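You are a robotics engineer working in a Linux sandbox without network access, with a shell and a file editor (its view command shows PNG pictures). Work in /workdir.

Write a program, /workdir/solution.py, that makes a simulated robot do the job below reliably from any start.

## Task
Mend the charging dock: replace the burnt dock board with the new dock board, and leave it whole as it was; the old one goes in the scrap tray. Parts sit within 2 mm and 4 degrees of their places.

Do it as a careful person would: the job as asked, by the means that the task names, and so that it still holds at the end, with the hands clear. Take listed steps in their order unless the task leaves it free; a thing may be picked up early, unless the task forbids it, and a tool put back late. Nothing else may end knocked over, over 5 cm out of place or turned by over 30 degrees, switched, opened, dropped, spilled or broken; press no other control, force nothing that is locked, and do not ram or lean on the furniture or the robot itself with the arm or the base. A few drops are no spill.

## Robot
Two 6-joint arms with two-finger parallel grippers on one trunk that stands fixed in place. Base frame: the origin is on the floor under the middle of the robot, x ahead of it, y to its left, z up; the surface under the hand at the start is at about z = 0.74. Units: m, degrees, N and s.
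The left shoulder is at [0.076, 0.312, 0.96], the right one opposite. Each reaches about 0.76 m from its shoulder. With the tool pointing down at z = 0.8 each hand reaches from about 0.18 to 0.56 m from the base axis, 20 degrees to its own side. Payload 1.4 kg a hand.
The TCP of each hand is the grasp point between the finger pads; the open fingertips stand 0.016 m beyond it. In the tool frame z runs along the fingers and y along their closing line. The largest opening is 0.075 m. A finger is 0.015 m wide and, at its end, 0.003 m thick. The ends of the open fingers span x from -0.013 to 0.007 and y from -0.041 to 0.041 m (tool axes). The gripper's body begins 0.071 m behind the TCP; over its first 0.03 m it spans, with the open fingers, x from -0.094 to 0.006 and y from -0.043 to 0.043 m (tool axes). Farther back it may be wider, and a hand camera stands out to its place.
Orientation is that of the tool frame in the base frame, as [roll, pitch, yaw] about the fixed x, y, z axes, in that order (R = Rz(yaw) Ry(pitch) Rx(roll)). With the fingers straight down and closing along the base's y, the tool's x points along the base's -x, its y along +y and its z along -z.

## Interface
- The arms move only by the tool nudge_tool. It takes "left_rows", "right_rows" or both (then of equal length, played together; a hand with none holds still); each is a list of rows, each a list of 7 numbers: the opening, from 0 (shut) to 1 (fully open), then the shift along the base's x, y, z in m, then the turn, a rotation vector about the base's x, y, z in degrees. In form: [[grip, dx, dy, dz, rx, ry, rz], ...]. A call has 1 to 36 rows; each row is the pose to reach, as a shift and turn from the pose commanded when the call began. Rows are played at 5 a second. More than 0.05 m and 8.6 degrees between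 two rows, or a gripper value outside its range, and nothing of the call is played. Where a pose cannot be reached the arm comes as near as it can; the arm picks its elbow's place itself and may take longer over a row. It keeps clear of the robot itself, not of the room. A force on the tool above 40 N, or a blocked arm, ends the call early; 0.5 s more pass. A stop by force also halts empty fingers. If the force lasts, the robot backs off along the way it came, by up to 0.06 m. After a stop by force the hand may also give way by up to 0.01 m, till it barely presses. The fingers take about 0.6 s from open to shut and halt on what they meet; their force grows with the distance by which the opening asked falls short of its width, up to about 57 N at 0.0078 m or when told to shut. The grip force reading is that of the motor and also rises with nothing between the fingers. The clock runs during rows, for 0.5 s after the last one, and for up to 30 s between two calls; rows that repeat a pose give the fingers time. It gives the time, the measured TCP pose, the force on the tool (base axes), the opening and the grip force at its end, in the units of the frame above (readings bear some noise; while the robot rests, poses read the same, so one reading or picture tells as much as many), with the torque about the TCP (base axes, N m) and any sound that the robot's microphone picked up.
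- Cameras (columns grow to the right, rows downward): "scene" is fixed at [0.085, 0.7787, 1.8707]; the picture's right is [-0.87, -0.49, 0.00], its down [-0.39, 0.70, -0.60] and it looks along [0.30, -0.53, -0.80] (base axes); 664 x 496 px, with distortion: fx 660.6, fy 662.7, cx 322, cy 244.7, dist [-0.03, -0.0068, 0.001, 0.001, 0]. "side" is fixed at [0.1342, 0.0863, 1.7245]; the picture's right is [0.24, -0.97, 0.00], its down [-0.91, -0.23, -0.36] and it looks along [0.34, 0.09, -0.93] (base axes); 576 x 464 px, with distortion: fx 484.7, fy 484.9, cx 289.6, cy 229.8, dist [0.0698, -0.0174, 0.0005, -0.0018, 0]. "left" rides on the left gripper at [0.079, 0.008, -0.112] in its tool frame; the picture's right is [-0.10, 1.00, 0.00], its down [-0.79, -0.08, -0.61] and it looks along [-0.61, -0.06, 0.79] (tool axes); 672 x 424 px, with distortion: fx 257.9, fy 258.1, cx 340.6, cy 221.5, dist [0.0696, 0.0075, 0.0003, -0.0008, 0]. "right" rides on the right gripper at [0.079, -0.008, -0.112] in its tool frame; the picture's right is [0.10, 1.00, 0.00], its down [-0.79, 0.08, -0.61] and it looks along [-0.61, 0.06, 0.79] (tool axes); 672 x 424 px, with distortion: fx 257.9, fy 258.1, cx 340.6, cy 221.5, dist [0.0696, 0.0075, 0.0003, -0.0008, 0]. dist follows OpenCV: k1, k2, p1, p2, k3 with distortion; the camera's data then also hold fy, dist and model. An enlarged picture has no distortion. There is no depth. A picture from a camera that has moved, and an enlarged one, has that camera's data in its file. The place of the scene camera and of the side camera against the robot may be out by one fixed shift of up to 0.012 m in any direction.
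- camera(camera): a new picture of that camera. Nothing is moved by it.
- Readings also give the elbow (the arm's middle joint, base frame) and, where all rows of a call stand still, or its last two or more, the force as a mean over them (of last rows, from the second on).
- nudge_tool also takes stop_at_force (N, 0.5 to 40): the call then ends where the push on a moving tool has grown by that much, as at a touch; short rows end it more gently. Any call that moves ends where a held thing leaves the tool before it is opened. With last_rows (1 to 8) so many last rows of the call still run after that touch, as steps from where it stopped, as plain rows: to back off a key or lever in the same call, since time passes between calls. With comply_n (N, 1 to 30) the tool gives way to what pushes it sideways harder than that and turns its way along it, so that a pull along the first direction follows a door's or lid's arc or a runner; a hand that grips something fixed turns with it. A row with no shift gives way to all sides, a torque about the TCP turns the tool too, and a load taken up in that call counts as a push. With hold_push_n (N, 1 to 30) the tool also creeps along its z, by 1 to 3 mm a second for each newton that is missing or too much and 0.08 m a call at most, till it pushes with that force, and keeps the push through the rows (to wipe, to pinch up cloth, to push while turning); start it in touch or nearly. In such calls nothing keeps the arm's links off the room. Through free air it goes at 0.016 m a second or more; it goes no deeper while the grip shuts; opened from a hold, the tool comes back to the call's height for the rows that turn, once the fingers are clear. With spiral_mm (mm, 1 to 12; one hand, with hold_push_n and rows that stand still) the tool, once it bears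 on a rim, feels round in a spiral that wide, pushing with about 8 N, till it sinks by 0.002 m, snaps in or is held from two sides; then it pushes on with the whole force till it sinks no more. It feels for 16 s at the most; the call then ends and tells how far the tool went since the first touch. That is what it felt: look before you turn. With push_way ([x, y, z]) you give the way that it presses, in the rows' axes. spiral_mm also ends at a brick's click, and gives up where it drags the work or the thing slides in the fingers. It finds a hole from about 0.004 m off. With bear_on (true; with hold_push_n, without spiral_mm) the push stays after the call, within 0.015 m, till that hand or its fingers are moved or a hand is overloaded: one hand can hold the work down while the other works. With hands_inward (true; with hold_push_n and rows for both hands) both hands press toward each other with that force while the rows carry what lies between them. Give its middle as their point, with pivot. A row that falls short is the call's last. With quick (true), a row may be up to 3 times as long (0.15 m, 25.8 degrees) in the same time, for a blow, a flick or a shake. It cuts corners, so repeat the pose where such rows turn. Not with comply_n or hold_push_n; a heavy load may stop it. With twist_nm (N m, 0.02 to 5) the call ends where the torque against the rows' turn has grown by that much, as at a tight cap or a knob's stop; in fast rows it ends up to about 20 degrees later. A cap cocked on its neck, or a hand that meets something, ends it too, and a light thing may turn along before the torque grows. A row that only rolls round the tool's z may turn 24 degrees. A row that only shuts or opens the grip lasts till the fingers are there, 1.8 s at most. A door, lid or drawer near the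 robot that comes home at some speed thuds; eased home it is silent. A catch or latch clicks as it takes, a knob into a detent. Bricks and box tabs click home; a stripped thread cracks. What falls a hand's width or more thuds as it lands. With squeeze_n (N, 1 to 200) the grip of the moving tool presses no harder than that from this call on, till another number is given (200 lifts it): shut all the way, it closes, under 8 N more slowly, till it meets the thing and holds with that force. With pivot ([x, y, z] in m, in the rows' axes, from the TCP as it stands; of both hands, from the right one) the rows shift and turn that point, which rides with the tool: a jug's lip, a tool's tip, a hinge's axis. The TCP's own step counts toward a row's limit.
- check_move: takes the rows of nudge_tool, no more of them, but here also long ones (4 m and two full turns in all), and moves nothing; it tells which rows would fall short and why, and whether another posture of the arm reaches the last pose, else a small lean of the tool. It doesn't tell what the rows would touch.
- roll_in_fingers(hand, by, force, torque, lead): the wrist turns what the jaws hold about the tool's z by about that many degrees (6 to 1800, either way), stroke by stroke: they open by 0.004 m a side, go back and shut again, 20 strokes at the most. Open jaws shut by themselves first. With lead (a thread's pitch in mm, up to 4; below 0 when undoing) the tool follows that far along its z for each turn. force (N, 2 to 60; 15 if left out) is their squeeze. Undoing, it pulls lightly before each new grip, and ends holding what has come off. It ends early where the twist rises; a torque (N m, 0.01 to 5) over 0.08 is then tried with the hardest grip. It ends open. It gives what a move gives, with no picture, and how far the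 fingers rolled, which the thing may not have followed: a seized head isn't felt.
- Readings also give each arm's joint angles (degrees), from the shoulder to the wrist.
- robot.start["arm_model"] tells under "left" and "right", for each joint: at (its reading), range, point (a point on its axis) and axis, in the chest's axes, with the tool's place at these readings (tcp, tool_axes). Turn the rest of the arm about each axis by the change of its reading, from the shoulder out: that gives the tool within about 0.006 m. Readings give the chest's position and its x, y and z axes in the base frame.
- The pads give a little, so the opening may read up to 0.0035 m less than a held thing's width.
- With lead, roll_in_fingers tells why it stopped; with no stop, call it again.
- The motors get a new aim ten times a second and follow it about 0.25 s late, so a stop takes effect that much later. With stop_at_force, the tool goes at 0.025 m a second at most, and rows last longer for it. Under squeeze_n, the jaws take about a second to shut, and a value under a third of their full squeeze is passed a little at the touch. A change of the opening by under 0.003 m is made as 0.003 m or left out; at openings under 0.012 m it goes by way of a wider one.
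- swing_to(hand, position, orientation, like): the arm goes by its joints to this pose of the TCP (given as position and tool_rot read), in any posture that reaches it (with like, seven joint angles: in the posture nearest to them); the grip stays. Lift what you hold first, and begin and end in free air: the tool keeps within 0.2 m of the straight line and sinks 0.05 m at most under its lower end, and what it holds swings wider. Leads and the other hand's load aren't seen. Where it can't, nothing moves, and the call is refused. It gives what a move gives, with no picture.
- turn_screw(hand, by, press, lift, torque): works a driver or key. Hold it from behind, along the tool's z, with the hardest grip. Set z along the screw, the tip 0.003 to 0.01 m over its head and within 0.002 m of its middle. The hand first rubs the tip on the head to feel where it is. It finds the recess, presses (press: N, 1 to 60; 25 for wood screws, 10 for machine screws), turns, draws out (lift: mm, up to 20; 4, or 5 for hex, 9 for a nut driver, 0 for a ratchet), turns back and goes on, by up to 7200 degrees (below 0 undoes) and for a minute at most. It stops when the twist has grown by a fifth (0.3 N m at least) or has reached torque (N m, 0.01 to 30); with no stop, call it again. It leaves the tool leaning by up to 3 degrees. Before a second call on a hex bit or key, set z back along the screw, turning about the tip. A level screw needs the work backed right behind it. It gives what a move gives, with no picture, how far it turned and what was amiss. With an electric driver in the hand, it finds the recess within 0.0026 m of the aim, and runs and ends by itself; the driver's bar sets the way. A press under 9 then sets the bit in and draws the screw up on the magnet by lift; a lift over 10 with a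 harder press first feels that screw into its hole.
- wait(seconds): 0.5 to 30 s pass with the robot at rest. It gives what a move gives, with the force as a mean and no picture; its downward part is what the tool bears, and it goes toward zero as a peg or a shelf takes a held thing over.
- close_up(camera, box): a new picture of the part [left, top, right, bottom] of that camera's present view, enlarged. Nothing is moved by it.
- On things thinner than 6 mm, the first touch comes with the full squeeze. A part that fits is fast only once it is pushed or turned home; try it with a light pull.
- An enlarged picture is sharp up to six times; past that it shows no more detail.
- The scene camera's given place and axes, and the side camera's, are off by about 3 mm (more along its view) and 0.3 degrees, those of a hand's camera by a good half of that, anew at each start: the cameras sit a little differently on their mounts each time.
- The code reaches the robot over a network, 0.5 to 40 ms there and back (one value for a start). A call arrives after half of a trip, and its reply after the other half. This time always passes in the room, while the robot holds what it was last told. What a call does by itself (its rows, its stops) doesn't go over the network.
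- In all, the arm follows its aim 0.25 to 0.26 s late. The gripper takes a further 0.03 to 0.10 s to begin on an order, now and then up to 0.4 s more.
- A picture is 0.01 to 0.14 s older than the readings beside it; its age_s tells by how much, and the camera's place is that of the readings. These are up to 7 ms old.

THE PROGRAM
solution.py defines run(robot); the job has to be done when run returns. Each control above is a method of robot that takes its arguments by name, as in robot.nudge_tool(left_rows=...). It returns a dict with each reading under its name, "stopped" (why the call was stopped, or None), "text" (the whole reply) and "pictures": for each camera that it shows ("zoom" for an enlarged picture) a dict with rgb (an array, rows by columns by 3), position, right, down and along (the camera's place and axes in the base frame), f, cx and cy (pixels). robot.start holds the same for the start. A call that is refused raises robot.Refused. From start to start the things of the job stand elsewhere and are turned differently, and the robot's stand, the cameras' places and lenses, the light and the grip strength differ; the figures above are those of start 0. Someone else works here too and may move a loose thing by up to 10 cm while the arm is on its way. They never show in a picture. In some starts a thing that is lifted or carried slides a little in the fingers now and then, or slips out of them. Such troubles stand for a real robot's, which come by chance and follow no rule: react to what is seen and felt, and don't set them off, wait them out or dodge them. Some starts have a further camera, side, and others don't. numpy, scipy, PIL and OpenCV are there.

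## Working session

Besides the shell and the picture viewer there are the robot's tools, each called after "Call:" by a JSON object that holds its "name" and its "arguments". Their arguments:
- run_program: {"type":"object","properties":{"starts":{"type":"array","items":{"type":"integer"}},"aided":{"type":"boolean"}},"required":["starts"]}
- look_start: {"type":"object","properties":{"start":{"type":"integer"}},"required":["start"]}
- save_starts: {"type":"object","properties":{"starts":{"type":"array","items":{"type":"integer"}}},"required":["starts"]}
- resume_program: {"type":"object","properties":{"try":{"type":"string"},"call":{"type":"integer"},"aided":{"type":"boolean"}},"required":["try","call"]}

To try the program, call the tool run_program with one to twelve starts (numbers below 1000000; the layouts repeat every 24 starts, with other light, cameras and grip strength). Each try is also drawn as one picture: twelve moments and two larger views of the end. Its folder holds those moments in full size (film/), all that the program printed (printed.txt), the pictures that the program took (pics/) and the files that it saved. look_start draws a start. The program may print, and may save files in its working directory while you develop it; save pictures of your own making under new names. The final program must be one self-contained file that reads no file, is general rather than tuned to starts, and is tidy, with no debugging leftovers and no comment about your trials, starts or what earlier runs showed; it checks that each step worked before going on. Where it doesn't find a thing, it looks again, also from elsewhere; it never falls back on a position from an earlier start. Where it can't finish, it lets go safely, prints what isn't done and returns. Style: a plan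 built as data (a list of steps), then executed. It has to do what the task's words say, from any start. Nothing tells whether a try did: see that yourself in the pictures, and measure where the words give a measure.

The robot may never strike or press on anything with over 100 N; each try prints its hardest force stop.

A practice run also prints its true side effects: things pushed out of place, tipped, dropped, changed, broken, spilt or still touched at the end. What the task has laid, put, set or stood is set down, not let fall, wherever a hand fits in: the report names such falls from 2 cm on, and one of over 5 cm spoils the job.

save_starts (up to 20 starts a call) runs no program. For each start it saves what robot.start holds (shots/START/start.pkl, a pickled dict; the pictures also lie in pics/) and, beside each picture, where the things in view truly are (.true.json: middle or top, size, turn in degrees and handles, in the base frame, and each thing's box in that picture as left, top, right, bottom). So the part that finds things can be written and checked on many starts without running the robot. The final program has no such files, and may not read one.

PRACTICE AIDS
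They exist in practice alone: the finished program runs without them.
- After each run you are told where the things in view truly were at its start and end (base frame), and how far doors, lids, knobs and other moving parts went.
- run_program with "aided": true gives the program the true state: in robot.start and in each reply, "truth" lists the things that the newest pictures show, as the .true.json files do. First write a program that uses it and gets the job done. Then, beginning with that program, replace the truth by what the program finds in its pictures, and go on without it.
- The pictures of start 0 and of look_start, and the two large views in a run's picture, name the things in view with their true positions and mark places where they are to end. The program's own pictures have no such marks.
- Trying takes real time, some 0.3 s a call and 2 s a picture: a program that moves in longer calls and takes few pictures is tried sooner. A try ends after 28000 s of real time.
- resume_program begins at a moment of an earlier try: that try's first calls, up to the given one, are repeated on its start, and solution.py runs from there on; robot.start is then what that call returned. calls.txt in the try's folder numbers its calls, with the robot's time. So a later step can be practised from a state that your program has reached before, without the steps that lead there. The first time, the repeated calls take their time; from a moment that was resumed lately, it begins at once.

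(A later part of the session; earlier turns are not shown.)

```bash
cd /workdir && cat src/p5_plan.py
```

```text
# ---------------------------------------------------------------- choosing grips, places and routes

RISE = 38 * MM
TIPS = cuboid((-4.5, 7), (0,), (16,)) * MM
BEAM = np.array([(-0.08, -0.45, TABLE), (0.165, 0.45, 0.86)])
BENCH = ((0.2, 0.8), (-0.45, 0.55))
# A grip's `back` is the way, in the tool's frame, by which the open fingers come free.
Grip = namedtuple('Grip', 'hand pose back width opening squeeze tilt cost strain')
Pull = namedtuple('Pull', 'grip helper path cost')

# Where a thing is held (mm): x and y of the pads, height of the tips, closing direction (degrees), width, opening; and a cost.
TOWER = [(0, -4, 9, 90, 16, 32, 0), (0, -4, 9, 0, 10, 26, 0)]
BACK_REST = [(0, 9.4, 36, 90, 55.6, 75, 0), (0, 9.4, 41, 0, 10.2, 28, 2)]
FLANKS = [(0, 0, 1.8, 0, 42, 60, 0), (0, 0, 1.8, 0, 42, 50, 14), (-28, 0, 1.8, 0, 42, 52, 18), (28, 0, 1.8, 0, 42, 52, 18)]
TILTS = (-12, 0, 8, 16, 24, 32, 39, 45)
HOLDS = {'new board': (TOWER, TILTS, 35), 'burnt board': (TOWER, TILTS, 35), 'cover': (BACK_REST, TILTS, 200),
         'weight': (FLANKS, TILTS[:4], 200)}
# Where a part that has tipped over is held (mm): the point between the pads, closing axis, width, opening; and a cost.
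BOARD_EDGES = [((0, a, 0.8), X, 56, 74, 0) for a in (-12, 12)] + [((a, 0, 0.8), Y, 40, 58, 0) for a in (-17, 17)]
COVER_BACK = [((0, 9.4, z), *span, 0) for z in (34, 44) for span in ((X, 55.6, 75), (Y, 10.2, 28))]
COVER_RIM = [((x, y, 6.2), Z, 12.4, 34, 8) for x, y in ((0, -25), (0, 24), (-51, 0), (51, 0))]
SIDE_HOLDS = {'cover': (COVER_BACK + COVER_RIM, 200), 'new board': (BOARD_EDGES, 18), 'burnt board': (BOARD_EDGES, 18)}


@lru_cache(None)
def grips(name):
    """All the ways to hold a thing; their strain is what they cost more inside the dock. The whole dock is held by its cover."""
    if name == 'base':
        return [grip._replace(pose=shift(z=SEATS['cover']) @ grip.pose, cost=grip.cost + grip.strain / 4) for grip in grips('cover')]
    holds, tilts, squeeze = HOLDS[name]
    found = []
    for hand, (x, y, height, way, width, opening, cost), flip, tilt in itertools.product(HANDS, holds, (0, 180), tilts):
        R = turn(Z, (way + flip) * DEG) @ DOWN @ turn(Y, -tilt * DEG)
        p = (np.array([x, y, 0]) - R @ (1, 0, 10)) * MM
        p[2] = height * MM - (TIPS @ R[2]).min()
        strain = 0.012 * tilt ** 2 + 10 * abs(x)
        found.append(Grip(hand, pose(R, p), R[2], width * MM, opening * MM, squeeze, tilt, cost + 0.04 * abs(tilt), strain))
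    return found


def kind(name, grip):
    """What grips have in common that differ only in their tilt."""
    return name, grip.hand, grip.opening, *grip.pose[:3, 1].round()


@lru_cache(None)
def side_grips(name):
    """The ways to hold a part that has tipped over."""
    holds, squeeze = SIDE_HOLDS[name]
    found = []
    for hand, (point, axis, width, opening, cost), sign, tilt in itertools.product(HANDS, holds, (1, -1), range(0, 360, 6)):
        across = np.roll(axis, 1)
        R = np.c_[across, sign * axis, sign * np.cross(across, axis)] @ turn(Y, tilt * DEG)
        T = pose(R, (point - R @ (1, 0, 11)) * MM)
        if -0.51 < R[2, 2] < 0.64 and model(name).distance(apply(T, hand_cloud(hand, opening))).min() > 4 * MM:
            found.append(Grip(hand, T, -Z, width * MM, opening * MM, squeeze, 0, cost, 0))
    return found


@lru_cache(None)
def pulls():
    """Ways, in the dock's frame, for one hand to hold the cover while the other bears on the plug.

    The helper's shut fingers lean in from the front and wedge between the plug's top and the cover's back rest.
    """
    approach = np.array([(0, -60, 24), (0, -25, 13), (0, -9, 8), (0, -1, 5), (0, 0, 0)]) * MM
    found = []
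    for grip in grips('base'):
        if grip.tilt > 8 or grip.pose[1, 0] > -0.5:
            continue
        helper = HANDS[grip.hand == 'left']
        holder = cKDTree(apply(grip.pose, hand_cloud(grip.hand, 55)))
        for lean, cant, yaw, flip in itertools.product((36, 42, 48), (-18, -9, 0, 9, 18), (-10, 0, 10), (0, 180)):
            R = turn(Z, yaw * DEG) @ turn(Y, cant * DEG) @ turn(X, lean * DEG) @ turn(Z, flip * DEG) @ DOWN
            end = cuboid((-4.5, 7), (-3, 3), (16,)) @ R.T
            edge = end[np.argsort(end @ R[:, 1] * R[2, 1])[:2]].mean(0)
            path = pose(R, np.array([-edge[0], 3.5 - end[:, 1].max(), 31.7 + 0.06 * abs(cant) + 0.07 * abs(yaw) - edge[2]]) * MM + approach)
            gap = holder.query(apply(path[2:], hand_cloud(helper, 0)))[0].min()
            if gap > 6 * MM:
                cost = grip.cost + 0.25 * max(0, 14 - gap / MM) + 0.04 * (lean - 36) + 0.03 * abs(cant) + 0.07 * abs(yaw)
                found.append(Pull(grip, helper, path, cost))
    return found


def cheapest(estimates, exact, most=150):
    """The option of least exact cost, as (cost, index, detail); an estimate never exceeds the exact cost."""
    best = (np.inf, None, None)
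    for i in np.argsort(estimates)[:most]:
        if estimates[i] >= best[0]:
            break
        costs = exact(i)
        if costs.min() < best[0]:
            best = (costs.min(), i, costs.argmin())
    return best


def cramped(room):
    """The cost of coming within so many degrees of a joint's limit."""
    return np.where(room > 4, 0.1 * np.maximum(20 - room, 0), np.inf)


def crowded(gap):
    return np.where(gap > 0, 0.2 * np.maximum(30 - gap / MM, 0) + 2 * np.maximum(7 - gap / MM, 0), np.inf)


def apart(one, other):
    """For two bodies, or stacks of them, the least distance between the arm of either and the whole of the other."""
    gaps = []
    for (P, radii), (Q, sizes) in ((one, other), (other, one)):
        gaps.append((norm(P[..., radii > 0, None, :] - Q[..., None, ::2, :]) - radii[radii > 0, None] - sizes[::2]).min((-1, -2)))
    return np.minimum(*gaps)


def remoteness(poses, T):
    return 7 * norm(poses[:, :3, 3] - T[:3, 3]) + 0.6 * np.abs(wrap(heading(poses) - heading(T)))


def refined(arm, keys, step, most_turn=5 * DEG):
    """Joint angles through these key ones, in small steps."""
    T = arm.forward(keys)
    moves = between(T[:-1], T[1:])
    need = np.max([norm(moves[:, :3]) / step, norm(moves[:, 3:]) / most_turn, np.abs(np.diff(keys, axis=0)).max(1) / most_turn], 0)
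    marks = np.r_[0, np.cumsum(need + 1e-6)]
    at = np.linspace(0, marks[-1], math.ceil(marks[-1]) + 1)
    return np.stack([np.interp(at, marks, joint) for joint in keys.T], 1)


class Planner:
    CELL = 0.005

    def __init__(self, world):
        self.world, self.failures = world, Counter()
        self.cells = np.stack(np.meshgrid(*(np.arange(low, high, self.CELL) for low, high in BENCH), [TABLE], indexing='ij'), -1)[:, :, 0]
        self.foreign = np.zeros(self.cells.shape[:2], bool)

    def room(self, hand, T):
        arm = self.world.arms[hand]
        q, room = arm.solve(T)
        return np.minimum(room, arm.room(q - self.world.value[hand]))

    def aim(self, hand, T, forces):
        """The joint angles that the arm is told, for its tool to press upward with these forces at a pose."""
        q = self.posture(hand, T)
        return q - self.world.value[hand] + self.world.arms[hand].give(q, forces[:, None] * Z)

    def posture(self, hand, T):
        """True joint angles for a pose, kept within the limits."""
        arm = self.world.arms[hand]
        low, high = arm.limits.T + self.world.value[hand]
        return np.clip(arm.solve(T)[0], low + 2 * DEG, high - 2 * DEG)

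    def body(self, hand, q=None, opening=None):
        """Points and radii of a hand and its arm: as it stands with its load, or empty with these joints and opening."""
        world, load = self.world, []
        q = world.joints[hand] + world.value[hand] if q is None else q
        if opening is None:
            opening = world.opening[hand]
            load = [apply(inv(world.at(hand)) @ world.at(name), model(name).cloud) for name in world.within(hand)]
        cloud = np.vstack([hand_cloud(hand, 5 * round(opening / MM / 5))] + load)
        centres, radii = world.arms[hand].balls(q)
        P = np.concatenate([apply(world.arms[hand].forward(q), cloud), centres[..., 5:, :]], -2)
        return P, np.r_[np.zeros(len(cloud)), radii[5:]]

    def gaps(self, body, skip=(), other=None, floor=20 * MM):
        """For each posture of a body, its least distance from the things, the room and another body."""
        P, radii = body
        gap = np.minimum(P[..., 2] - TABLE + floor, norm(np.maximum(np.maximum(BEAM[0] - P, P - BEAM[1]), 0)))
        for name in self.world.things():
            if name not in skip:
                gap = np.minimum(gap, model(name).distance(apply(inv(self.world.at(name)), P), 0.04 + 0.04 * (name == 'leaflet')))
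        if other:
            Q, sizes = other
            gap = np.minimum(gap, cKDTree(Q[sizes == 0]).query(P, distance_upper_bound=0.08)[0])
            for centre, size in zip(Q[sizes > 0], sizes[sizes > 0]):
                gap = np.minimum(gap, norm(P - centre) - size + 10 * MM)
        return (gap - radii).min(-1)

    def route(self, hand, goal):
        """True joint angles along a free way to a pose: up, across and down, and low if a thing is carried."""
        world, arm = self.world, self.world.arms[hand]
        start, end = world.joints[hand] + world.value[hand], self.posture(hand, goal)
        A, M, B = arm.forward(np.array([start, (start + end) / 2, end]))
        across, load = unit(np.cross(Z, B[:3, 3] - A[:3, 3])), world.within(hand)
        options = []
        for level, side in itertools.product((0, 0.07, 0.09, 0.11, 0.13, 0.16, 0.2, 0.25), np.arange(-4, 5) * 0.045):
            a, b = (shift(z=max(TABLE + level - T[2, 3], 0)) @ T for T in (A, B))
            vias = np.array([a, pose(M[:3, :3], (a[:3, 3] + b[:3, 3]) / 2 + side * across), b])
            length = norm(np.diff([T[:3, 3] for T in (A, *vias, B)], axis=0)).sum()
            options.append((length + 3 * level * bool(load), vias))
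        other, best = self.body(HANDS[hand == 'left']), (np.inf, None, None)
        for cost, vias in sorted(options, key=lambda option: option[0]):
            if cost < best[0]:
                path = refined(arm, np.vstack([start, self.posture(hand, vias), end]), 0.02)
                gap = self.gaps(self.body(hand, path), load, other, 5 * MM)
                way = np.r_[0, np.cumsum(norm(np.diff(arm.forward(path)[:, :3, 3], axis=0)))]
                need = np.minimum(25 * MM, np.minimum(gap[0] + 0.3 * way, gap[-1] + 0.3 * (way[-1] - way)))
                lack = max((need - gap).max() - 2 * MM, 0)
                best = min(best, (cost + 80 * lack, lack, path), key=lambda option: option[0])
        if best[1] > 14 * MM:
            raise Mishap(f'the {hand} hand has no free way')
        return best[2][1:]

    def reach_costs(self, ways, poses):
        """What it costs the arms to hold a thing at each pose in each way, and a little above."""
        costs = np.full((len(poses), len(ways)), np.inf)
        for i, grip in enumerate(ways):
            T, corners = poses @ grip.pose, np.vstack(hand_pieces(grip.hand, grip.opening))
            clear = (T[:, 2, :3] @ corners.T + T[:, 2, 3:] - TABLE + 0.12 * corners[:, 2]).min(1) > 0
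            T = T[clear]
            lean = np.maximum(np.arccos(np.clip(-T[:, 2, 2], -1, 1)) / DEG - 46, 0)
            costs[clear, i] = 0.3 * lean + cramped(np.minimum(self.room(grip.hand, T), self.room(grip.hand, raised(T, RISE))))
        return costs

    def with_crowding(self, costs, ways, place, skip):
        """Add to the ways' costs what it costs to get the hand in among the other things."""
        costs = costs.copy()
        for i in np.flatnonzero(np.isfinite(costs)):
            hand = ways[i].hand
            costs[i] += crowded(self.gaps(self.body(hand, self.posture(hand, place @ ways[i].pose), ways[i].opening), skip))
        return costs

    def vantage(self, name):
        """An empty hand and a pose from which its camera sees a thing from close by; no hand if it is out of reach."""
        P = apply(self.world.at(name), model(name).hull)
        x, y = P[:, :2].mean(0)
        place = flat(x, y, math.atan2(y, x), P[:, 2].max() + 0.012)
        ways = [grip for grip in grips('cover') if not self.world.within(grip.hand)]
        costs = self.with_crowding(self.reach_costs(ways, place[None])[0] + [grip.cost for grip in ways], ways, place, ())
        if not np.isfinite(costs).any():
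            return None, None
        return ways[costs.argmin()].hand, place @ ways[costs.argmin()].pose

    def free_spots(self, name, area=((0.26, 0.6), (-0.25, 0.5)), yaws=np.arange(12) * math.pi / 6, step=0.02, tipped=(0, 0)):
        """Poses on the table where the thing has room, and what each costs for being near other things."""
        def cell(P):
            index = ((P[..., :2] - self.cells[0, 0, :2]) / self.CELL).round().astype(int)
            return tuple(np.moveaxis(np.clip(index, 0, np.array(self.foreign.shape) - 1), -1, 0))

        world, taken = self.world, self.foreign.astype(np.uint8)
        for other in set(world.things()) - set(world.within(name)):
            outline = np.stack(cell(apply(world.at(other), model(other).corners))[::-1], 1)
            cv2.fillConvexPoly(taken, cv2.convexHull(outline.astype(np.int32)), 1)
        distance = cv2.distanceTransform(1 - taken, cv2.DIST_L2, 5) * self.CELL
        x, y, yaw = (a.ravel() for a in np.meshgrid(*(np.arange(low, high, step) for low, high in area), yaws))
        poses, lying = flat(x, y, yaw), attitude(name, tipped)
        gap = distance[cell(apply(poses, sparse(apply(lying, model(name).cloud) * (1, 1, 0), 0.015)))].min(1)
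        return poses[gap > 0.02] @ lying, 70 * np.maximum(0.08 - gap[gap > 0.02], 0)

    def tipping(self, name):
        """How a part has tipped over, as it lies or as it was picked up; (0, 0) if it has not."""
        world = self.world
        up = -world.value[name][2, :3] if world.parent[name] in HANDS else world.at(name)[2, :3]
        if up[2] > math.cos(TOPPLING):
            return 0, 0
        return max(TIPPED.get(name, [(0, 0)]), key=lambda degrees: attitude(name, degrees)[2, :3] @ up)

    def righted(self, name):
        """Poses on the table from which a tipped part settles on its foot, and their costs."""
        poses, prices = [], []
        for share in np.linspace(0.05, 0.3 if name == 'cover' else 0.4, 4):
            spots, fees = self.free_spots(name, step=0.04, tipped=share * np.array(self.tipping(name)))
            poses.append(spots)
            prices.append(fees + 20 * share + 7 * norm(spots[:, :3, 3] - self.world.at(name)[:3, 3]))
        return np.concatenate(poses), np.concatenate(prices)

    def leg(self, name, goals, prices, seat=None):
        """How to move a thing towards the best goal: a grip, whether it gets there, and the goal or a place on the way."""
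        world = self.world
        here, own, tipped = world.at(name), world.within(name), self.tipping(name)
        ways = list(side_grips(name) if any(tipped) else grips(name))
        skip_here, skip_there = (own + world.within('base') * (parent == 'base') for parent in (world.parent[name], seat))
        if world.parent[name] in HANDS:
            hand = world.parent[name]
            nearest = min((g for g in ways if g.hand == hand), key=lambda g: norm(between(g.pose, inv(world.value[name]))))
            ways.append(nearest._replace(pose=inv(world.value[name])))
            first = np.r_[np.full(len(ways) - 1, np.inf), 0]
        else:
            first = self.with_crowding(self.reach_costs(ways, here[None])[0], ways, here, skip_here)
            first += [8 * max(self.failures[kind(name, grip)] - 1, 0) for grip in ways]
        if not np.isfinite(first).any():
            raise Mishap(f'no hand can get at the {name}')
        own_cost, strain = np.array([(grip.cost, grip.strain) for grip in ways]).T
        first += own_cost + strain * (world.parent[name] == 'base')
        last = self.reach_costs(ways, goals) + prices[:, None] + strain * (seat == 'base')
        direct, goal, way = cheapest((first + last).min(1), lambda i: self.with_crowding(first + last[i], ways, goals[i], skip_there))
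        relay = 5.0
        if direct < first.min() + last.min() + relay:
            return ways[way], True, goals[goal]
        last = own_cost + np.min([self.with_crowding(last[i], ways, goals[i], skip_there) for i in np.argsort(last.min(1))[:12]], 0)
        spots, fees = self.free_spots(name, tipped=tipped)
        target = goals[np.argmin(prices), :3, 3]
        fees = 0.5 * fees + 3 * (norm(spots[:, :3, 3] - here[:3, 3]) + 2 * norm(spots[:, :3, 3] - target))
        between_costs, far = self.reach_costs(ways, spots), 40.0

        def by_way_of(i):
            costs = self.with_crowding(between_costs[i] + np.where(np.isfinite(np.minimum(first, last)), 0, np.inf), ways, spots[i], own)
            return first + costs + fees[i] + min((costs + last).min(), far)

        estimates = (first + between_costs).min(1) + fees + np.minimum((between_costs + last).min(1), far)
        total, spot, first_way = cheapest(estimates, by_way_of, 80)
        if direct <= total + relay and goal is not None:
            return ways[way], True, goals[goal]
        if spot is None:
            raise Mishap(f'there is no place to take the {name} to')
        return ways[first_way], False, spots[spot]

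    def pull_estimates(self, docks):
        """What each way to pull the cover costs the arms at each pose of the dock."""
        ways, held = pulls(), {}
        costs = np.zeros((len(docks), len(ways)))
        for i, way in enumerate(ways):
            key = way.grip.hand, way.grip.tilt
            if key not in held:
                held[key] = self.reach_costs([way.grip], docks)[:, 0]
            costs[:, i] = way.cost + held[key] + cramped(self.room(way.helper, docks[:, None] @ way.path[::2]).min(1) - 3)
        return costs

    def best_pull(self, dock, estimates, most=12):
        """The cost and the way of the best pull at a pose of the dock."""
        def exact(i):
            way, skip = pulls()[i], self.world.within('base')
            hand, grip, path = way.grip.hand, dock @ way.grip.pose, dock @ way.path[::2]
            holder = self.body(hand, self.posture(hand, grip), way.grip.opening)
            helper = self.body(way.helper, self.posture(way.helper, path), 0.0)
            among = crowded(self.gaps(holder, skip)) + crowded(self.gaps(helper, skip).min()) + crowded(apart(holder, helper).min())
            aims = self.aim(hand, grip, np.array([0, 9, 18])), self.aim(way.helper, path[-1], np.array([-2, -11, -20]))
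            close = apart(self.body(hand, aims[0], way.grip.opening), self.body(way.helper, aims[1], 0.0)).min()
            weak = self.world.arms[hand].room(aims[0][-1]), self.world.arms[way.helper].room(aims[1][-1])
            return np.array([estimates[i] + among + 0.4 * max(32 - close / MM, 0) + 0.3 * np.maximum(6 - np.array(weak), 0).sum()])

        cost, i, _ = cheapest(estimates, exact, most)
        return cost, None if i is None else pulls()[i]

    def work_places(self):
        """Poses of the dock where the cover can be pulled and each part seated, with their costs; the present one first."""
        here = self.world.at('base')
        docks, prices = self.free_spots('base', ((0.34, 0.5), (-0.2, 0.3)), np.radians(np.arange(-180, 1, 15)), 0.03)
        docks = np.concatenate([here[None], docks])
        prices = np.r_[0, 0.5 * prices] + remoteness(docks, here)
        for part in ('new board', 'weight', 'cover'):
            strain = [grip.cost + grip.strain for grip in grips(part)]
            prices += (self.reach_costs(grips(part), docks @ shift(z=SEATS[part])) + strain).min(1)
        estimates = self.pull_estimates(docks)
        order = np.r_[0, 1 + np.argsort((prices + estimates.min(1))[1:])]
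        keep, costs = [], []
        for i in order[:250]:
            if len(keep) < 25 or min(costs) > prices[i] + estimates[i].min():
                keep.append(i)
                costs.append(prices[i] + self.best_pull(docks[i], estimates[i], 6)[0])
        return docks[keep], np.array(costs)
```

```bash
cd /workdir && cat src/p6_rig.py
```

```text
# ---------------------------------------------------------------- moving and looking

ROUGH = ('leaflet', 'stamp', 'rest', 'tray')
PARK = {hand: pose(turn(Z, -25 * DEG * side) @ DOWN, (0.25, 0.33 * side, 0.97)) for hand, side in zip(HANDS, (1, -1))}
LOOKOUTS = [{hand: pose(turn(Z, yaw * DEG * side) @ turn(Y, -lean * DEG) @ DOWN, (x, y * side, 0.95))
             for hand, side in zip(HANDS, (1, -1))}
            for x, y, yaw, lean in ((0.4, 0.2, -20, 5), (0.42, 0.33, 10, 10), (0.36, 0.14, -50, 0))]
# A part is less surely recognised by fewer edge points than these.
EDGES_IN_VIEW = {'cover': 320, 'weight': 200, 'new board': 220, 'burnt board': 220}
Sighting = namedtuple('Sighting', 'merit camera guess cov fit')


class Rig:
    """The robot as it moves and looks, keeping the world's model up to date."""
    PLAY = np.radians([0.14, 0.33, 0.24, 0.21, 0.22, 0.17])

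    def __init__(self, robot):
        self.robot, self.world = robot, World(robot.start)
        self.planner = Planner(self.world)
        self.lenses = {name: Picture(robot.start['pictures'][name]) for name in self.world.cameras}
        self.tables = {name: picture.table for name, picture in self.lenses.items()}
        self.readings, self.heard, self.doubted, self.latched = robot.start, '', set(), True
        self.grip = {hand: min(self.world.opening[hand] / OPEN, 1.0) for hand in HANDS}
        self.load = dict.fromkeys(HANDS, 0.0)
        self.lead, self.slack = ({hand: np.zeros(6) for hand in HANDS} for _ in range(2))

    def note(self, reply):
        if 'left_position' in reply:
            self.readings = reply
            self.world.read(reply)
        self.heard += ' '.join(line for line in reply.get('text', '').splitlines() if 'heard' in line)
        return reply

    def drive(self, paths, push=None, step=0.02):
        """Move hands through true joint angles. The aim leads the soft joints by their friction, load and push (N, down).

        Without a push, the hand is taken to be in free air, and what it falls short by is learnt.
        """
        world, aims, sides = self.world, {}, {}
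        before = dict(world.joints)
        for hand, path in paths.items():
            arm, path = world.arms[hand], np.vstack([before[hand], path - world.value[hand]])
            side = [self.slack[hand]]
            for change in np.diff(path, axis=0):
                side.append(np.clip(side[-1] + change / (0.12 * DEG), -1, 1))
            force = Z * (self.load[hand] - (push or {}).get(hand, 0))
            keys = np.clip(path + arm.give(path, force) + self.PLAY * side, arm.limits[:, 0] + DEG, arm.limits[:, 1] - DEG)
            keys[0] = before[hand] + self.lead[hand]
            aims[hand], sides[hand] = refined(arm, keys, step, min(5, 300 * step) * DEG), side[-1]
        count = max(map(len, aims.values()))
        for first in range(0, count - 1, 24):
            rows = {}
            for hand, aim in aims.items():
                T = world.arms[hand].forward(aim[np.minimum(np.arange(first, min(first + 25, count)), len(aim) - 1)])
                turns = rotvec(T[1:, :3, :3] @ T[0, :3, :3].T) / DEG
                rows[hand + '_rows'] = np.c_[np.full(len(turns), self.grip[hand]), T[1:, :3, 3] - T[0, :3, 3], turns].tolist()
            reply = self.note(self.robot.nudge_tool(**rows))
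            if reply['stopped']:
                break
        trouble = reply['stopped'] and f"a move was stopped ({reply['stopped']})"
        for hand, aim in aims.items():
            arm, q = world.arms[hand], world.joints[hand]
            self.lead[hand], self.slack[hand] = aim[-1] - q, sides[hand]
            spare = self.lead[hand] - arm.give(q, Z * self.load[hand])
            if reply['stopped']:
                self.lead[hand] -= spare
            elif push is None and norm(self.force(hand)) > 9:
                trouble = f'the {hand} hand has met something'
            elif push is None:
                moved = np.abs(q - before[hand]) > 0.2 * DEG
                self.slack[hand] = np.where(moved, sides[hand], np.clip(spare / self.PLAY, -1, 1))
                error = spare - self.PLAY * self.slack[hand]
                self.lead[hand] -= np.clip(np.abs(error).max() / (1.5 * DEG), 0.5, 1) * error
        if trouble:
            raise Mishap(trouble)

    def force(self, hand):
        """The force on a hand, apart from its load."""
        return self.readings[hand + '_wrist_force'] + Z * self.load[hand]

    def line(self, hand, goal, count=3):
        here = self.world.at(hand)
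        return self.planner.posture(hand, here @ twist(np.arange(1, count + 1)[:, None] / count * between(here, goal)))

    def settle(self, hand, goal, tolerance=1.2 * MM, tries=3, step=0.008):
        """Go straight to a near pose, and correct till the hand is there."""
        for _ in range(tries):
            self.drive({hand: self.line(hand, goal)}, step=step)
            error = between(self.world.at(hand), goal)
            if norm(error[:3]) < tolerance and norm(error[3:]) < tolerance / 0.08:
                break

    def bear(self, pushes, goals=None):
        """Let hands push down (N; up if below 0) from the height they have; at these poses, or where they are."""
        paths = {}
        for hand in pushes:
            T = np.array(goals[hand] if goals else self.world.at(hand))
            T[2, 3] = self.world.at(hand)[2, 3]
            paths[hand] = self.planner.posture(hand, T[None])
        self.drive(paths, pushes, step=0.006)

    def travel(self, hand, goal):
        self.drive({hand: self.planner.route(hand, goal)}, step=0.02 if self.world.within(hand) else 0.03)

    def fingers(self, hand, opening, squeeze=200):
        self.grip[hand] = opening / OPEN
        self.note(self.robot.nudge_tool(**{hand + '_rows': [[self.grip[hand], 0, 0, 0, 0, 0, 0]] * 3}, squeeze_n=squeeze))

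    def park(self, hand, goal=None):
        goal = PARK[hand] if goal is None else goal
        if norm(between(self.world.at(hand), goal)) > 0.12 or norm(between(self.world.at(hand), goal)[:3]) > 0.03:
            self.travel(hand, goal)

    def picture(self, camera, points=None):
        """A new picture with the robot masked; enlarged, if points (in the camera's frame) are to fill it."""
        if points is None:
            reply = self.robot.camera(camera=camera)
        else:
            lens = self.lenses[camera]
            uv = np.clip(lens.project(points), 0, lens.size)
            half = lens.size * np.clip(0.55 * (np.ptp(uv, axis=0) / lens.size).max(), 0.08, 0.5)
            middle = np.clip((uv.min(0) + uv.max(0)) / 2, half, lens.size - half)
            reply = self.robot.close_up(camera=camera, box=np.r_[middle - half, middle + half].tolist())
        picture = Picture(self.note(reply)['pictures'][camera if points is None else 'zoom'], self.tables[camera])
        self.world.mask_robot(picture, camera)
        return picture

    def enlarge(self, camera, *names):
        points = []
        for name in names:
            T, cov = self.world.expect(camera + ' camera', name)
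            steps = 2.5 * np.linalg.cholesky(cov + spread(1, 1)).T
            points.append(apply(T @ twist(np.vstack([steps, -steps])), Figure(self.world.members(name)).corners).reshape(-1, 3))
        return self.picture(camera, np.vstack(points))

    def accept(self, camera, name, fit):
        """Take a fit into the world's model, if it is good enough; less will do where the thing was expected."""
        world, eye = self.world, eye_of(fit.pose)
        if name in ROUGH:
            good, floor = fit.colour > 0.55, spread(1.5, 1.5)
            if fit.quality < 0.5:
                fit = fit._replace(info=np.linalg.inv(spread((4, 4, 8), (6, 6, 4))), pull=np.zeros(6))
        else:
            guess, corners = world.expect(camera + ' camera', name)[0], model(name).corners
            expected = camera in HANDS and norm(apply(guess, corners) - apply(fit.pose, corners)).mean() < 8 * MM
            good = fit.quality > (0.31 if expected and fit.share > 0.4 else 0.42)
            floor = spread(0.2, 0.25) if fit.share > 0.3 and fit.quality > 0.38 else spread(0.5, 0.7)
        if good:
            floor[:3, :3] += np.outer(eye, eye) * (0.01 * norm(eye)) ** 2
            world.measure(camera + ' camera', name, fit.pose, fit.info, fit.pull, floor)
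            self.doubted.discard(name)
            if name == 'base' and world.parent[name] is None:
                world.lay(name)
        return good

    def look(self, camera, *names):
        """Measure things that are about where they are believed to be; return those that should show and do not.

        What is held, and a part that is measured by itself, is masked while the rest is measured.
        """
        world, whole, unseen = self.world, self.enlarge(camera, *names), []
        for name in names:
            masked = [other for other in world.things() if other not in world.chain(name)
                      and (other in names and world.parent[other] == name or world.chain(other)[-1] in set(HANDS) - set(world.chain(name)))]
            picture, figure = self.hide_things(whole, camera, masked, 0.8 * MM), world.figure(name, masked)
            guess, cov = world.expect(camera + ' camera', name)
            fit = locate(picture, figure, guess, cov)
            hidden = bool(masked) and fit.share < 0.4
            if fit.quality < 0.57 and not hidden:
                slip = spread((6, 6, 1), (1.5, 1.5, 6)) if world.parent[name] is None else spread(3.5, 5)
                wider = locate(picture, figure, guess, cov + slip)
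                if wider.quality > fit.quality + 0.07 and wider.share > 0.7 * fit.share:
                    world.loosen(name, slip)
                    fit = wider
            if not self.accept(camera, name, fit) and not hidden:
                unseen.append(name)
        return unseen

    def watch(self, camera, *names, also=()):
        """Look at things that have to be seen, and at others that need not."""
        unseen = [name for name in self.look(camera, *names, *also) if name in names]
        if unseen:
            self.doubted.update(unseen)
            raise Mishap(f'the {unseen[0]} is not seen where it should be')

    def calibrate(self, hand):
        """Find how the hand's camera sits from where it sees the fingertips."""
        T, cov = self.world.expect(hand + ' camera', hand)
        edges, info = fingertip_shape(self.world.opening[hand]), np.linalg.inv(cov)
        picture = self.picture(hand, apply(T, grown(edges[0], 0.01)))
        picture.mask[1:-1, 1:-1] = 0
        starts = T @ shift(*(2 * MM * np.vstack([np.zeros(3), np.eye(3), -np.eye(3)])).T)
        fit = max((picture.match(edges, start, T, info, (3, 2, 1.4, 1, 0.7, 0.5, 0.3, 0.3)) for start in starts), key=lambda f: f.quality)
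        if fit.quality > 0.55:
            self.world.measure(hand + ' camera', hand, fit.pose, fit.info, fit.pull, spread(0.3, 0.3))

    def hide_things(self, picture, camera, names, margin=4 * MM):
        picture = copy.copy(picture)
        picture.mask, view = picture.mask.copy(), inv(self.world.at(camera + ' camera'))
        for name in names:
            for solid in model(name).solids:
                picture.ignore(apply(view @ self.world.at(name), grown(solid.corners, 20 * MM if name == 'leaflet' else margin)))
        return picture

    def is_gone(self, name, pictures):
        """Whether the pictures show that a thing is not at its believed place."""
        scores = []
        for camera, picture in pictures.items():
            T, cov = self.world.expect(camera + ' camera', name)
            whole, spots = Figure(self.world.members(name)).spots(eye_of(T), 2000), self.world.figure(name).spots(eye_of(T), 2000)
            if (picture.mask[picture.pixels(picture.project(apply(T, spots[0])))] == 0).sum() > 0.6 * len(whole[0]):
                scores.append(colour_fit(picture, self.world.figure(name).spots(eye_of(T)), T, cov + spread(1, 1), 120)[1])
        return max(scores, default=1) < 0.55

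    def likely_places(self, name, pictures):
        """Where the colours of the wide pictures fit a thing, the likeliest first: a camera and poses for each place."""
        world, area, yaws = self.world, BENCH, np.arange(16) * math.pi / 8
        if name == 'leaflet':
            area, yaws = ((0.65, 1.0), BENCH[1]), np.radians(np.arange(-120, -59, 10))
        astray = name in SEATS and world.knows(name)
        grounds = {'rest', 'tray'} if 'board' in name else set()
        others = set(world.things()) - set(world.within(name)) - grounds - self.doubted - set(world.within('base') * astray)
        found, places = [], []
        for camera, picture in pictures.items():
            picture = self.hide_things(picture, camera, others)
            for tipped in ((0, 0),) + TIPPED.get(name, ()) * astray:
                lying = attitude(name, tipped)
                figure = Figure([(shape, lying @ T) for shape, T in world.members(name)])
                found += [(score - 0.1 * (camera in HANDS), camera, T, lying)
                          for score, T in sweep(picture, world.at(camera + ' camera'), figure, area, yaws)]
        turns = flat(0, 0, np.radians([0] if name in ROUGH else np.arange(0, 360, 45 if grounds else 180)), 3 * MM * bool(grounds))
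        for score, camera, T, lying in sorted(found, key=lambda item: -item[0]):
            poses = list(T @ (turns if tilt_of(lying) == 0 else turns[::2]) @ lying)
            same = [place for place in places if place[0] == camera and norm(place[1][0][:3, 3] - poses[0][:3, 3]) < 0.045]
            if score > 0.42 and same:
                same[0][1].extend(poses)
            elif score > 0.42:
                places.append((camera, poses))
        return places[:4]

    def askew(self, name, near, count=24):
        """Poses round a place in which a part rests aslant on what is there."""
        world, shape, random = self.world, model(name), np.random.default_rng(0)
        poses = near @ twist(random.normal(size=(8 * count, 6)) @ np.sqrt(spread((9, 9, 0), (14, 11, 14))))
        poses[:, 2, 3] += TABLE - apply(poses, shape.hull)[..., 2].min(1)
        for _ in range(16):
            P = apply(poses, shape.cloud)
            for other in set(world.things()) - set(world.within(name)):
                sunk = model(other).distance(apply(inv(world.at(other)), P), MM).min(1) < -0.5 * MM
                poses[sunk, 2, 3] += 2 * MM
        return list(poses[np.argsort(apply(poses, shape.cloud)[..., 2].mean(1))[:2 * count:2]])

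    def examine(self, camera, name, guesses):
        """Try guesses at a thing's pose on an enlarged picture, and return the best sighting, if there is any."""
        world, before, sightings = self.world, copy.deepcopy(self.world), []
        corners = np.vstack([apply(T, Figure(world.members(name)).corners) for T in guesses])
        picture = self.picture(camera, apply(inv(world.at(camera + ' camera')), grown(corners, 15 * MM)))
        cov = spread((9, 9, 6), (8, 8, 10)) if name in SEATS else LYING + spread((10, 10, 0), (0, 0, 10))
        loyalty = 0.15 if name in ('base', 'weight') and not self.latched else 0.02
        for T in guesses:
            world.put(name, None, T, cov)
            guess, doubt = world.expect(camera + ' camera', name)
            fit = locate(picture, world.figure(name), guess, doubt)
            turned = 1 - math.cos(heading(T) - heading(before.at(name))) if before.knows(name) else 0
            plausible = fit.colour > 0.4 and fit.share > 0.15 and tilt_of(inv(guess) @ fit.pose) < 25 * DEG
            if plausible and (fit.colour > 0.55 if name in ROUGH else fit.quality > 0.42):
                scant = math.log(max(EDGES_IN_VIEW.get(name, 0) / fit.count, 1))
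                sightings.append(Sighting(fit.quality + 0.5 * fit.colour - 0.3 * scant - loyalty * turned, camera, T, cov, fit))
        world.P, world.value, world.parent = before.P, before.value, before.parent
        return sorted(sightings, key=lambda sighting: sighting.merit)[-1:]

    def inspect(self, name, ray=Z, bar=0.0):
        """Whether a hand's camera, from close by, sees a thing that was seen along this ray; it may be the other way round."""
        world, (hand, goal), seen = self.world, self.planner.vantage(name), False
        if hand is None:
            return False
        start, depths = world.at(hand), (-0.008, 0.004, 0.016, 0.028) if name in SEATS else (0,)
        self.travel(hand, goal)
        guesses = [pose(p=depth * ray) @ world.at(name) @ flat(0, 0, yaw, 0) for depth in depths for yaw in (0, math.pi)]
        for sighting in self.examine(hand, name, guesses):
            if sighting.merit > bar:
                world.put(name, None, sighting.guess, 4 * sighting.cov)
                self.accept(hand, name, sighting.fit)
                if name != 'base' and norm(world.misfit(name)[:3]) < 0.09:
                    self.look(hand, 'base')
                seen = world.keep_above_table(name)
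        self.park(hand, start)
        return seen

    def find(self, name, pictures, bar):
        """Search the wide pictures for a thing, and make sure of it in enlarged ones. A part may have fallen on something."""
        world, sightings = self.world, []
        astray = name in SEATS and world.knows(name)
        for camera, guesses in self.likely_places(name, pictures):
            P = apply(guesses[0], model(name).cloud)
            under = [other for other in set(world.things()) - set(world.within(name))
                     if astray and model(other).distance(apply(inv(world.at(other)), P)).min() < 4 * MM]
            if 'base' in under:
                guesses = [world.at('base') @ flat(0, 0, yaw, SEATS[name]) for yaw in (0, math.pi)] + guesses
            if under:
                guesses = guesses + self.askew(name, flat(*P[:, :2].mean(0), heading(world.at(name))))
            sightings += self.examine(camera, name, guesses)
            if sightings and (name in ROUGH or sightings[-1].merit > 1.05):
                break
        for sighting in sorted(sightings, key=lambda sighting: -sighting.merit):
            if name in ROUGH or sighting.merit > bar - 0.15 * astray:
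                last = world.at(name) if astray else None
                world.put(name, None, sighting.guess, sighting.cov)
                self.accept(sighting.camera, name, sighting.fit)
                if not astray:
                    return True
                self.doubted.add(name)
                if self.inspect(name, unit((world.at(sighting.camera + ' camera') - world.at(name))[:3, 3]), bar - 0.07):
                    return True
                world.put(name, None, last, sighting.cov)
                self.doubted.add(name)
        return False

    def survey(self, needed=()):
        """Check where the loose things lie, and search for those that are missing; from elsewhere, too, if they are needed."""
        world = self.world
        pictures = {camera: self.picture(camera) for camera in world.cameras if camera not in HANDS}
        loose = [name for name in DRAWINGS if world.parent.get(name) is None
                 or name in self.doubted and world.parent[name] in ('base', 'tray') and not self.latched]
        missing = [name for name in loose if name in self.doubted or not world.knows(name) or self.is_gone(name, pictures)]
        self.doubted.update(missing)
        missing = [name for name in missing if not self.find(name, pictures, 0.9)]
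        for lookout, bar in zip([None, PARK] + LOOKOUTS, (0.9, 0.85, 0.8, 0.7, 0)):
            if not set(missing) & set(needed):
                break
            for hand in HANDS:
                if lookout and not world.within(hand):
                    self.park(hand, lookout[hand])
            pictures = {camera: self.picture(camera) for camera in (world.cameras if lookout else HANDS)} | ({} if lookout else pictures)
            missing = [name for name in missing if not self.find(name, pictures, bar)]
        self.doubted -= set(missing) - set(needed)
        self.mark_foreign(pictures, [name for name in missing if world.knows(name)])
        return missing

    def mark_foreign(self, pictures, missing):
        """Note the parts of the table that are taken by something unknown, or where a missing thing may be hidden."""
        cells = self.planner.cells
        seen = bare = near = np.zeros_like(self.planner.foreign)
        for camera in set(pictures) - set(HANDS):
            picture = self.hide_things(pictures[camera], camera, set(self.world.things()) - set(missing))
            at = picture.pixels(picture.project(apply(inv(self.world.at(camera + ' camera')), cells)))
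            seen, bare = seen | (picture.mask[at] == 0), bare | (picture.likeness((MATERIAL['table'],))[at] > 0.2)
        for name in missing:
            near = near | (norm(cells - self.world.at(name)[:3, 3]) < 0.15)
        taken = ((seen | near) & ~bare).astype(np.uint8)
        self.planner.foreign = cv2.morphologyEx(taken, cv2.MORPH_OPEN, np.ones((4, 4), np.uint8)) > 0
```

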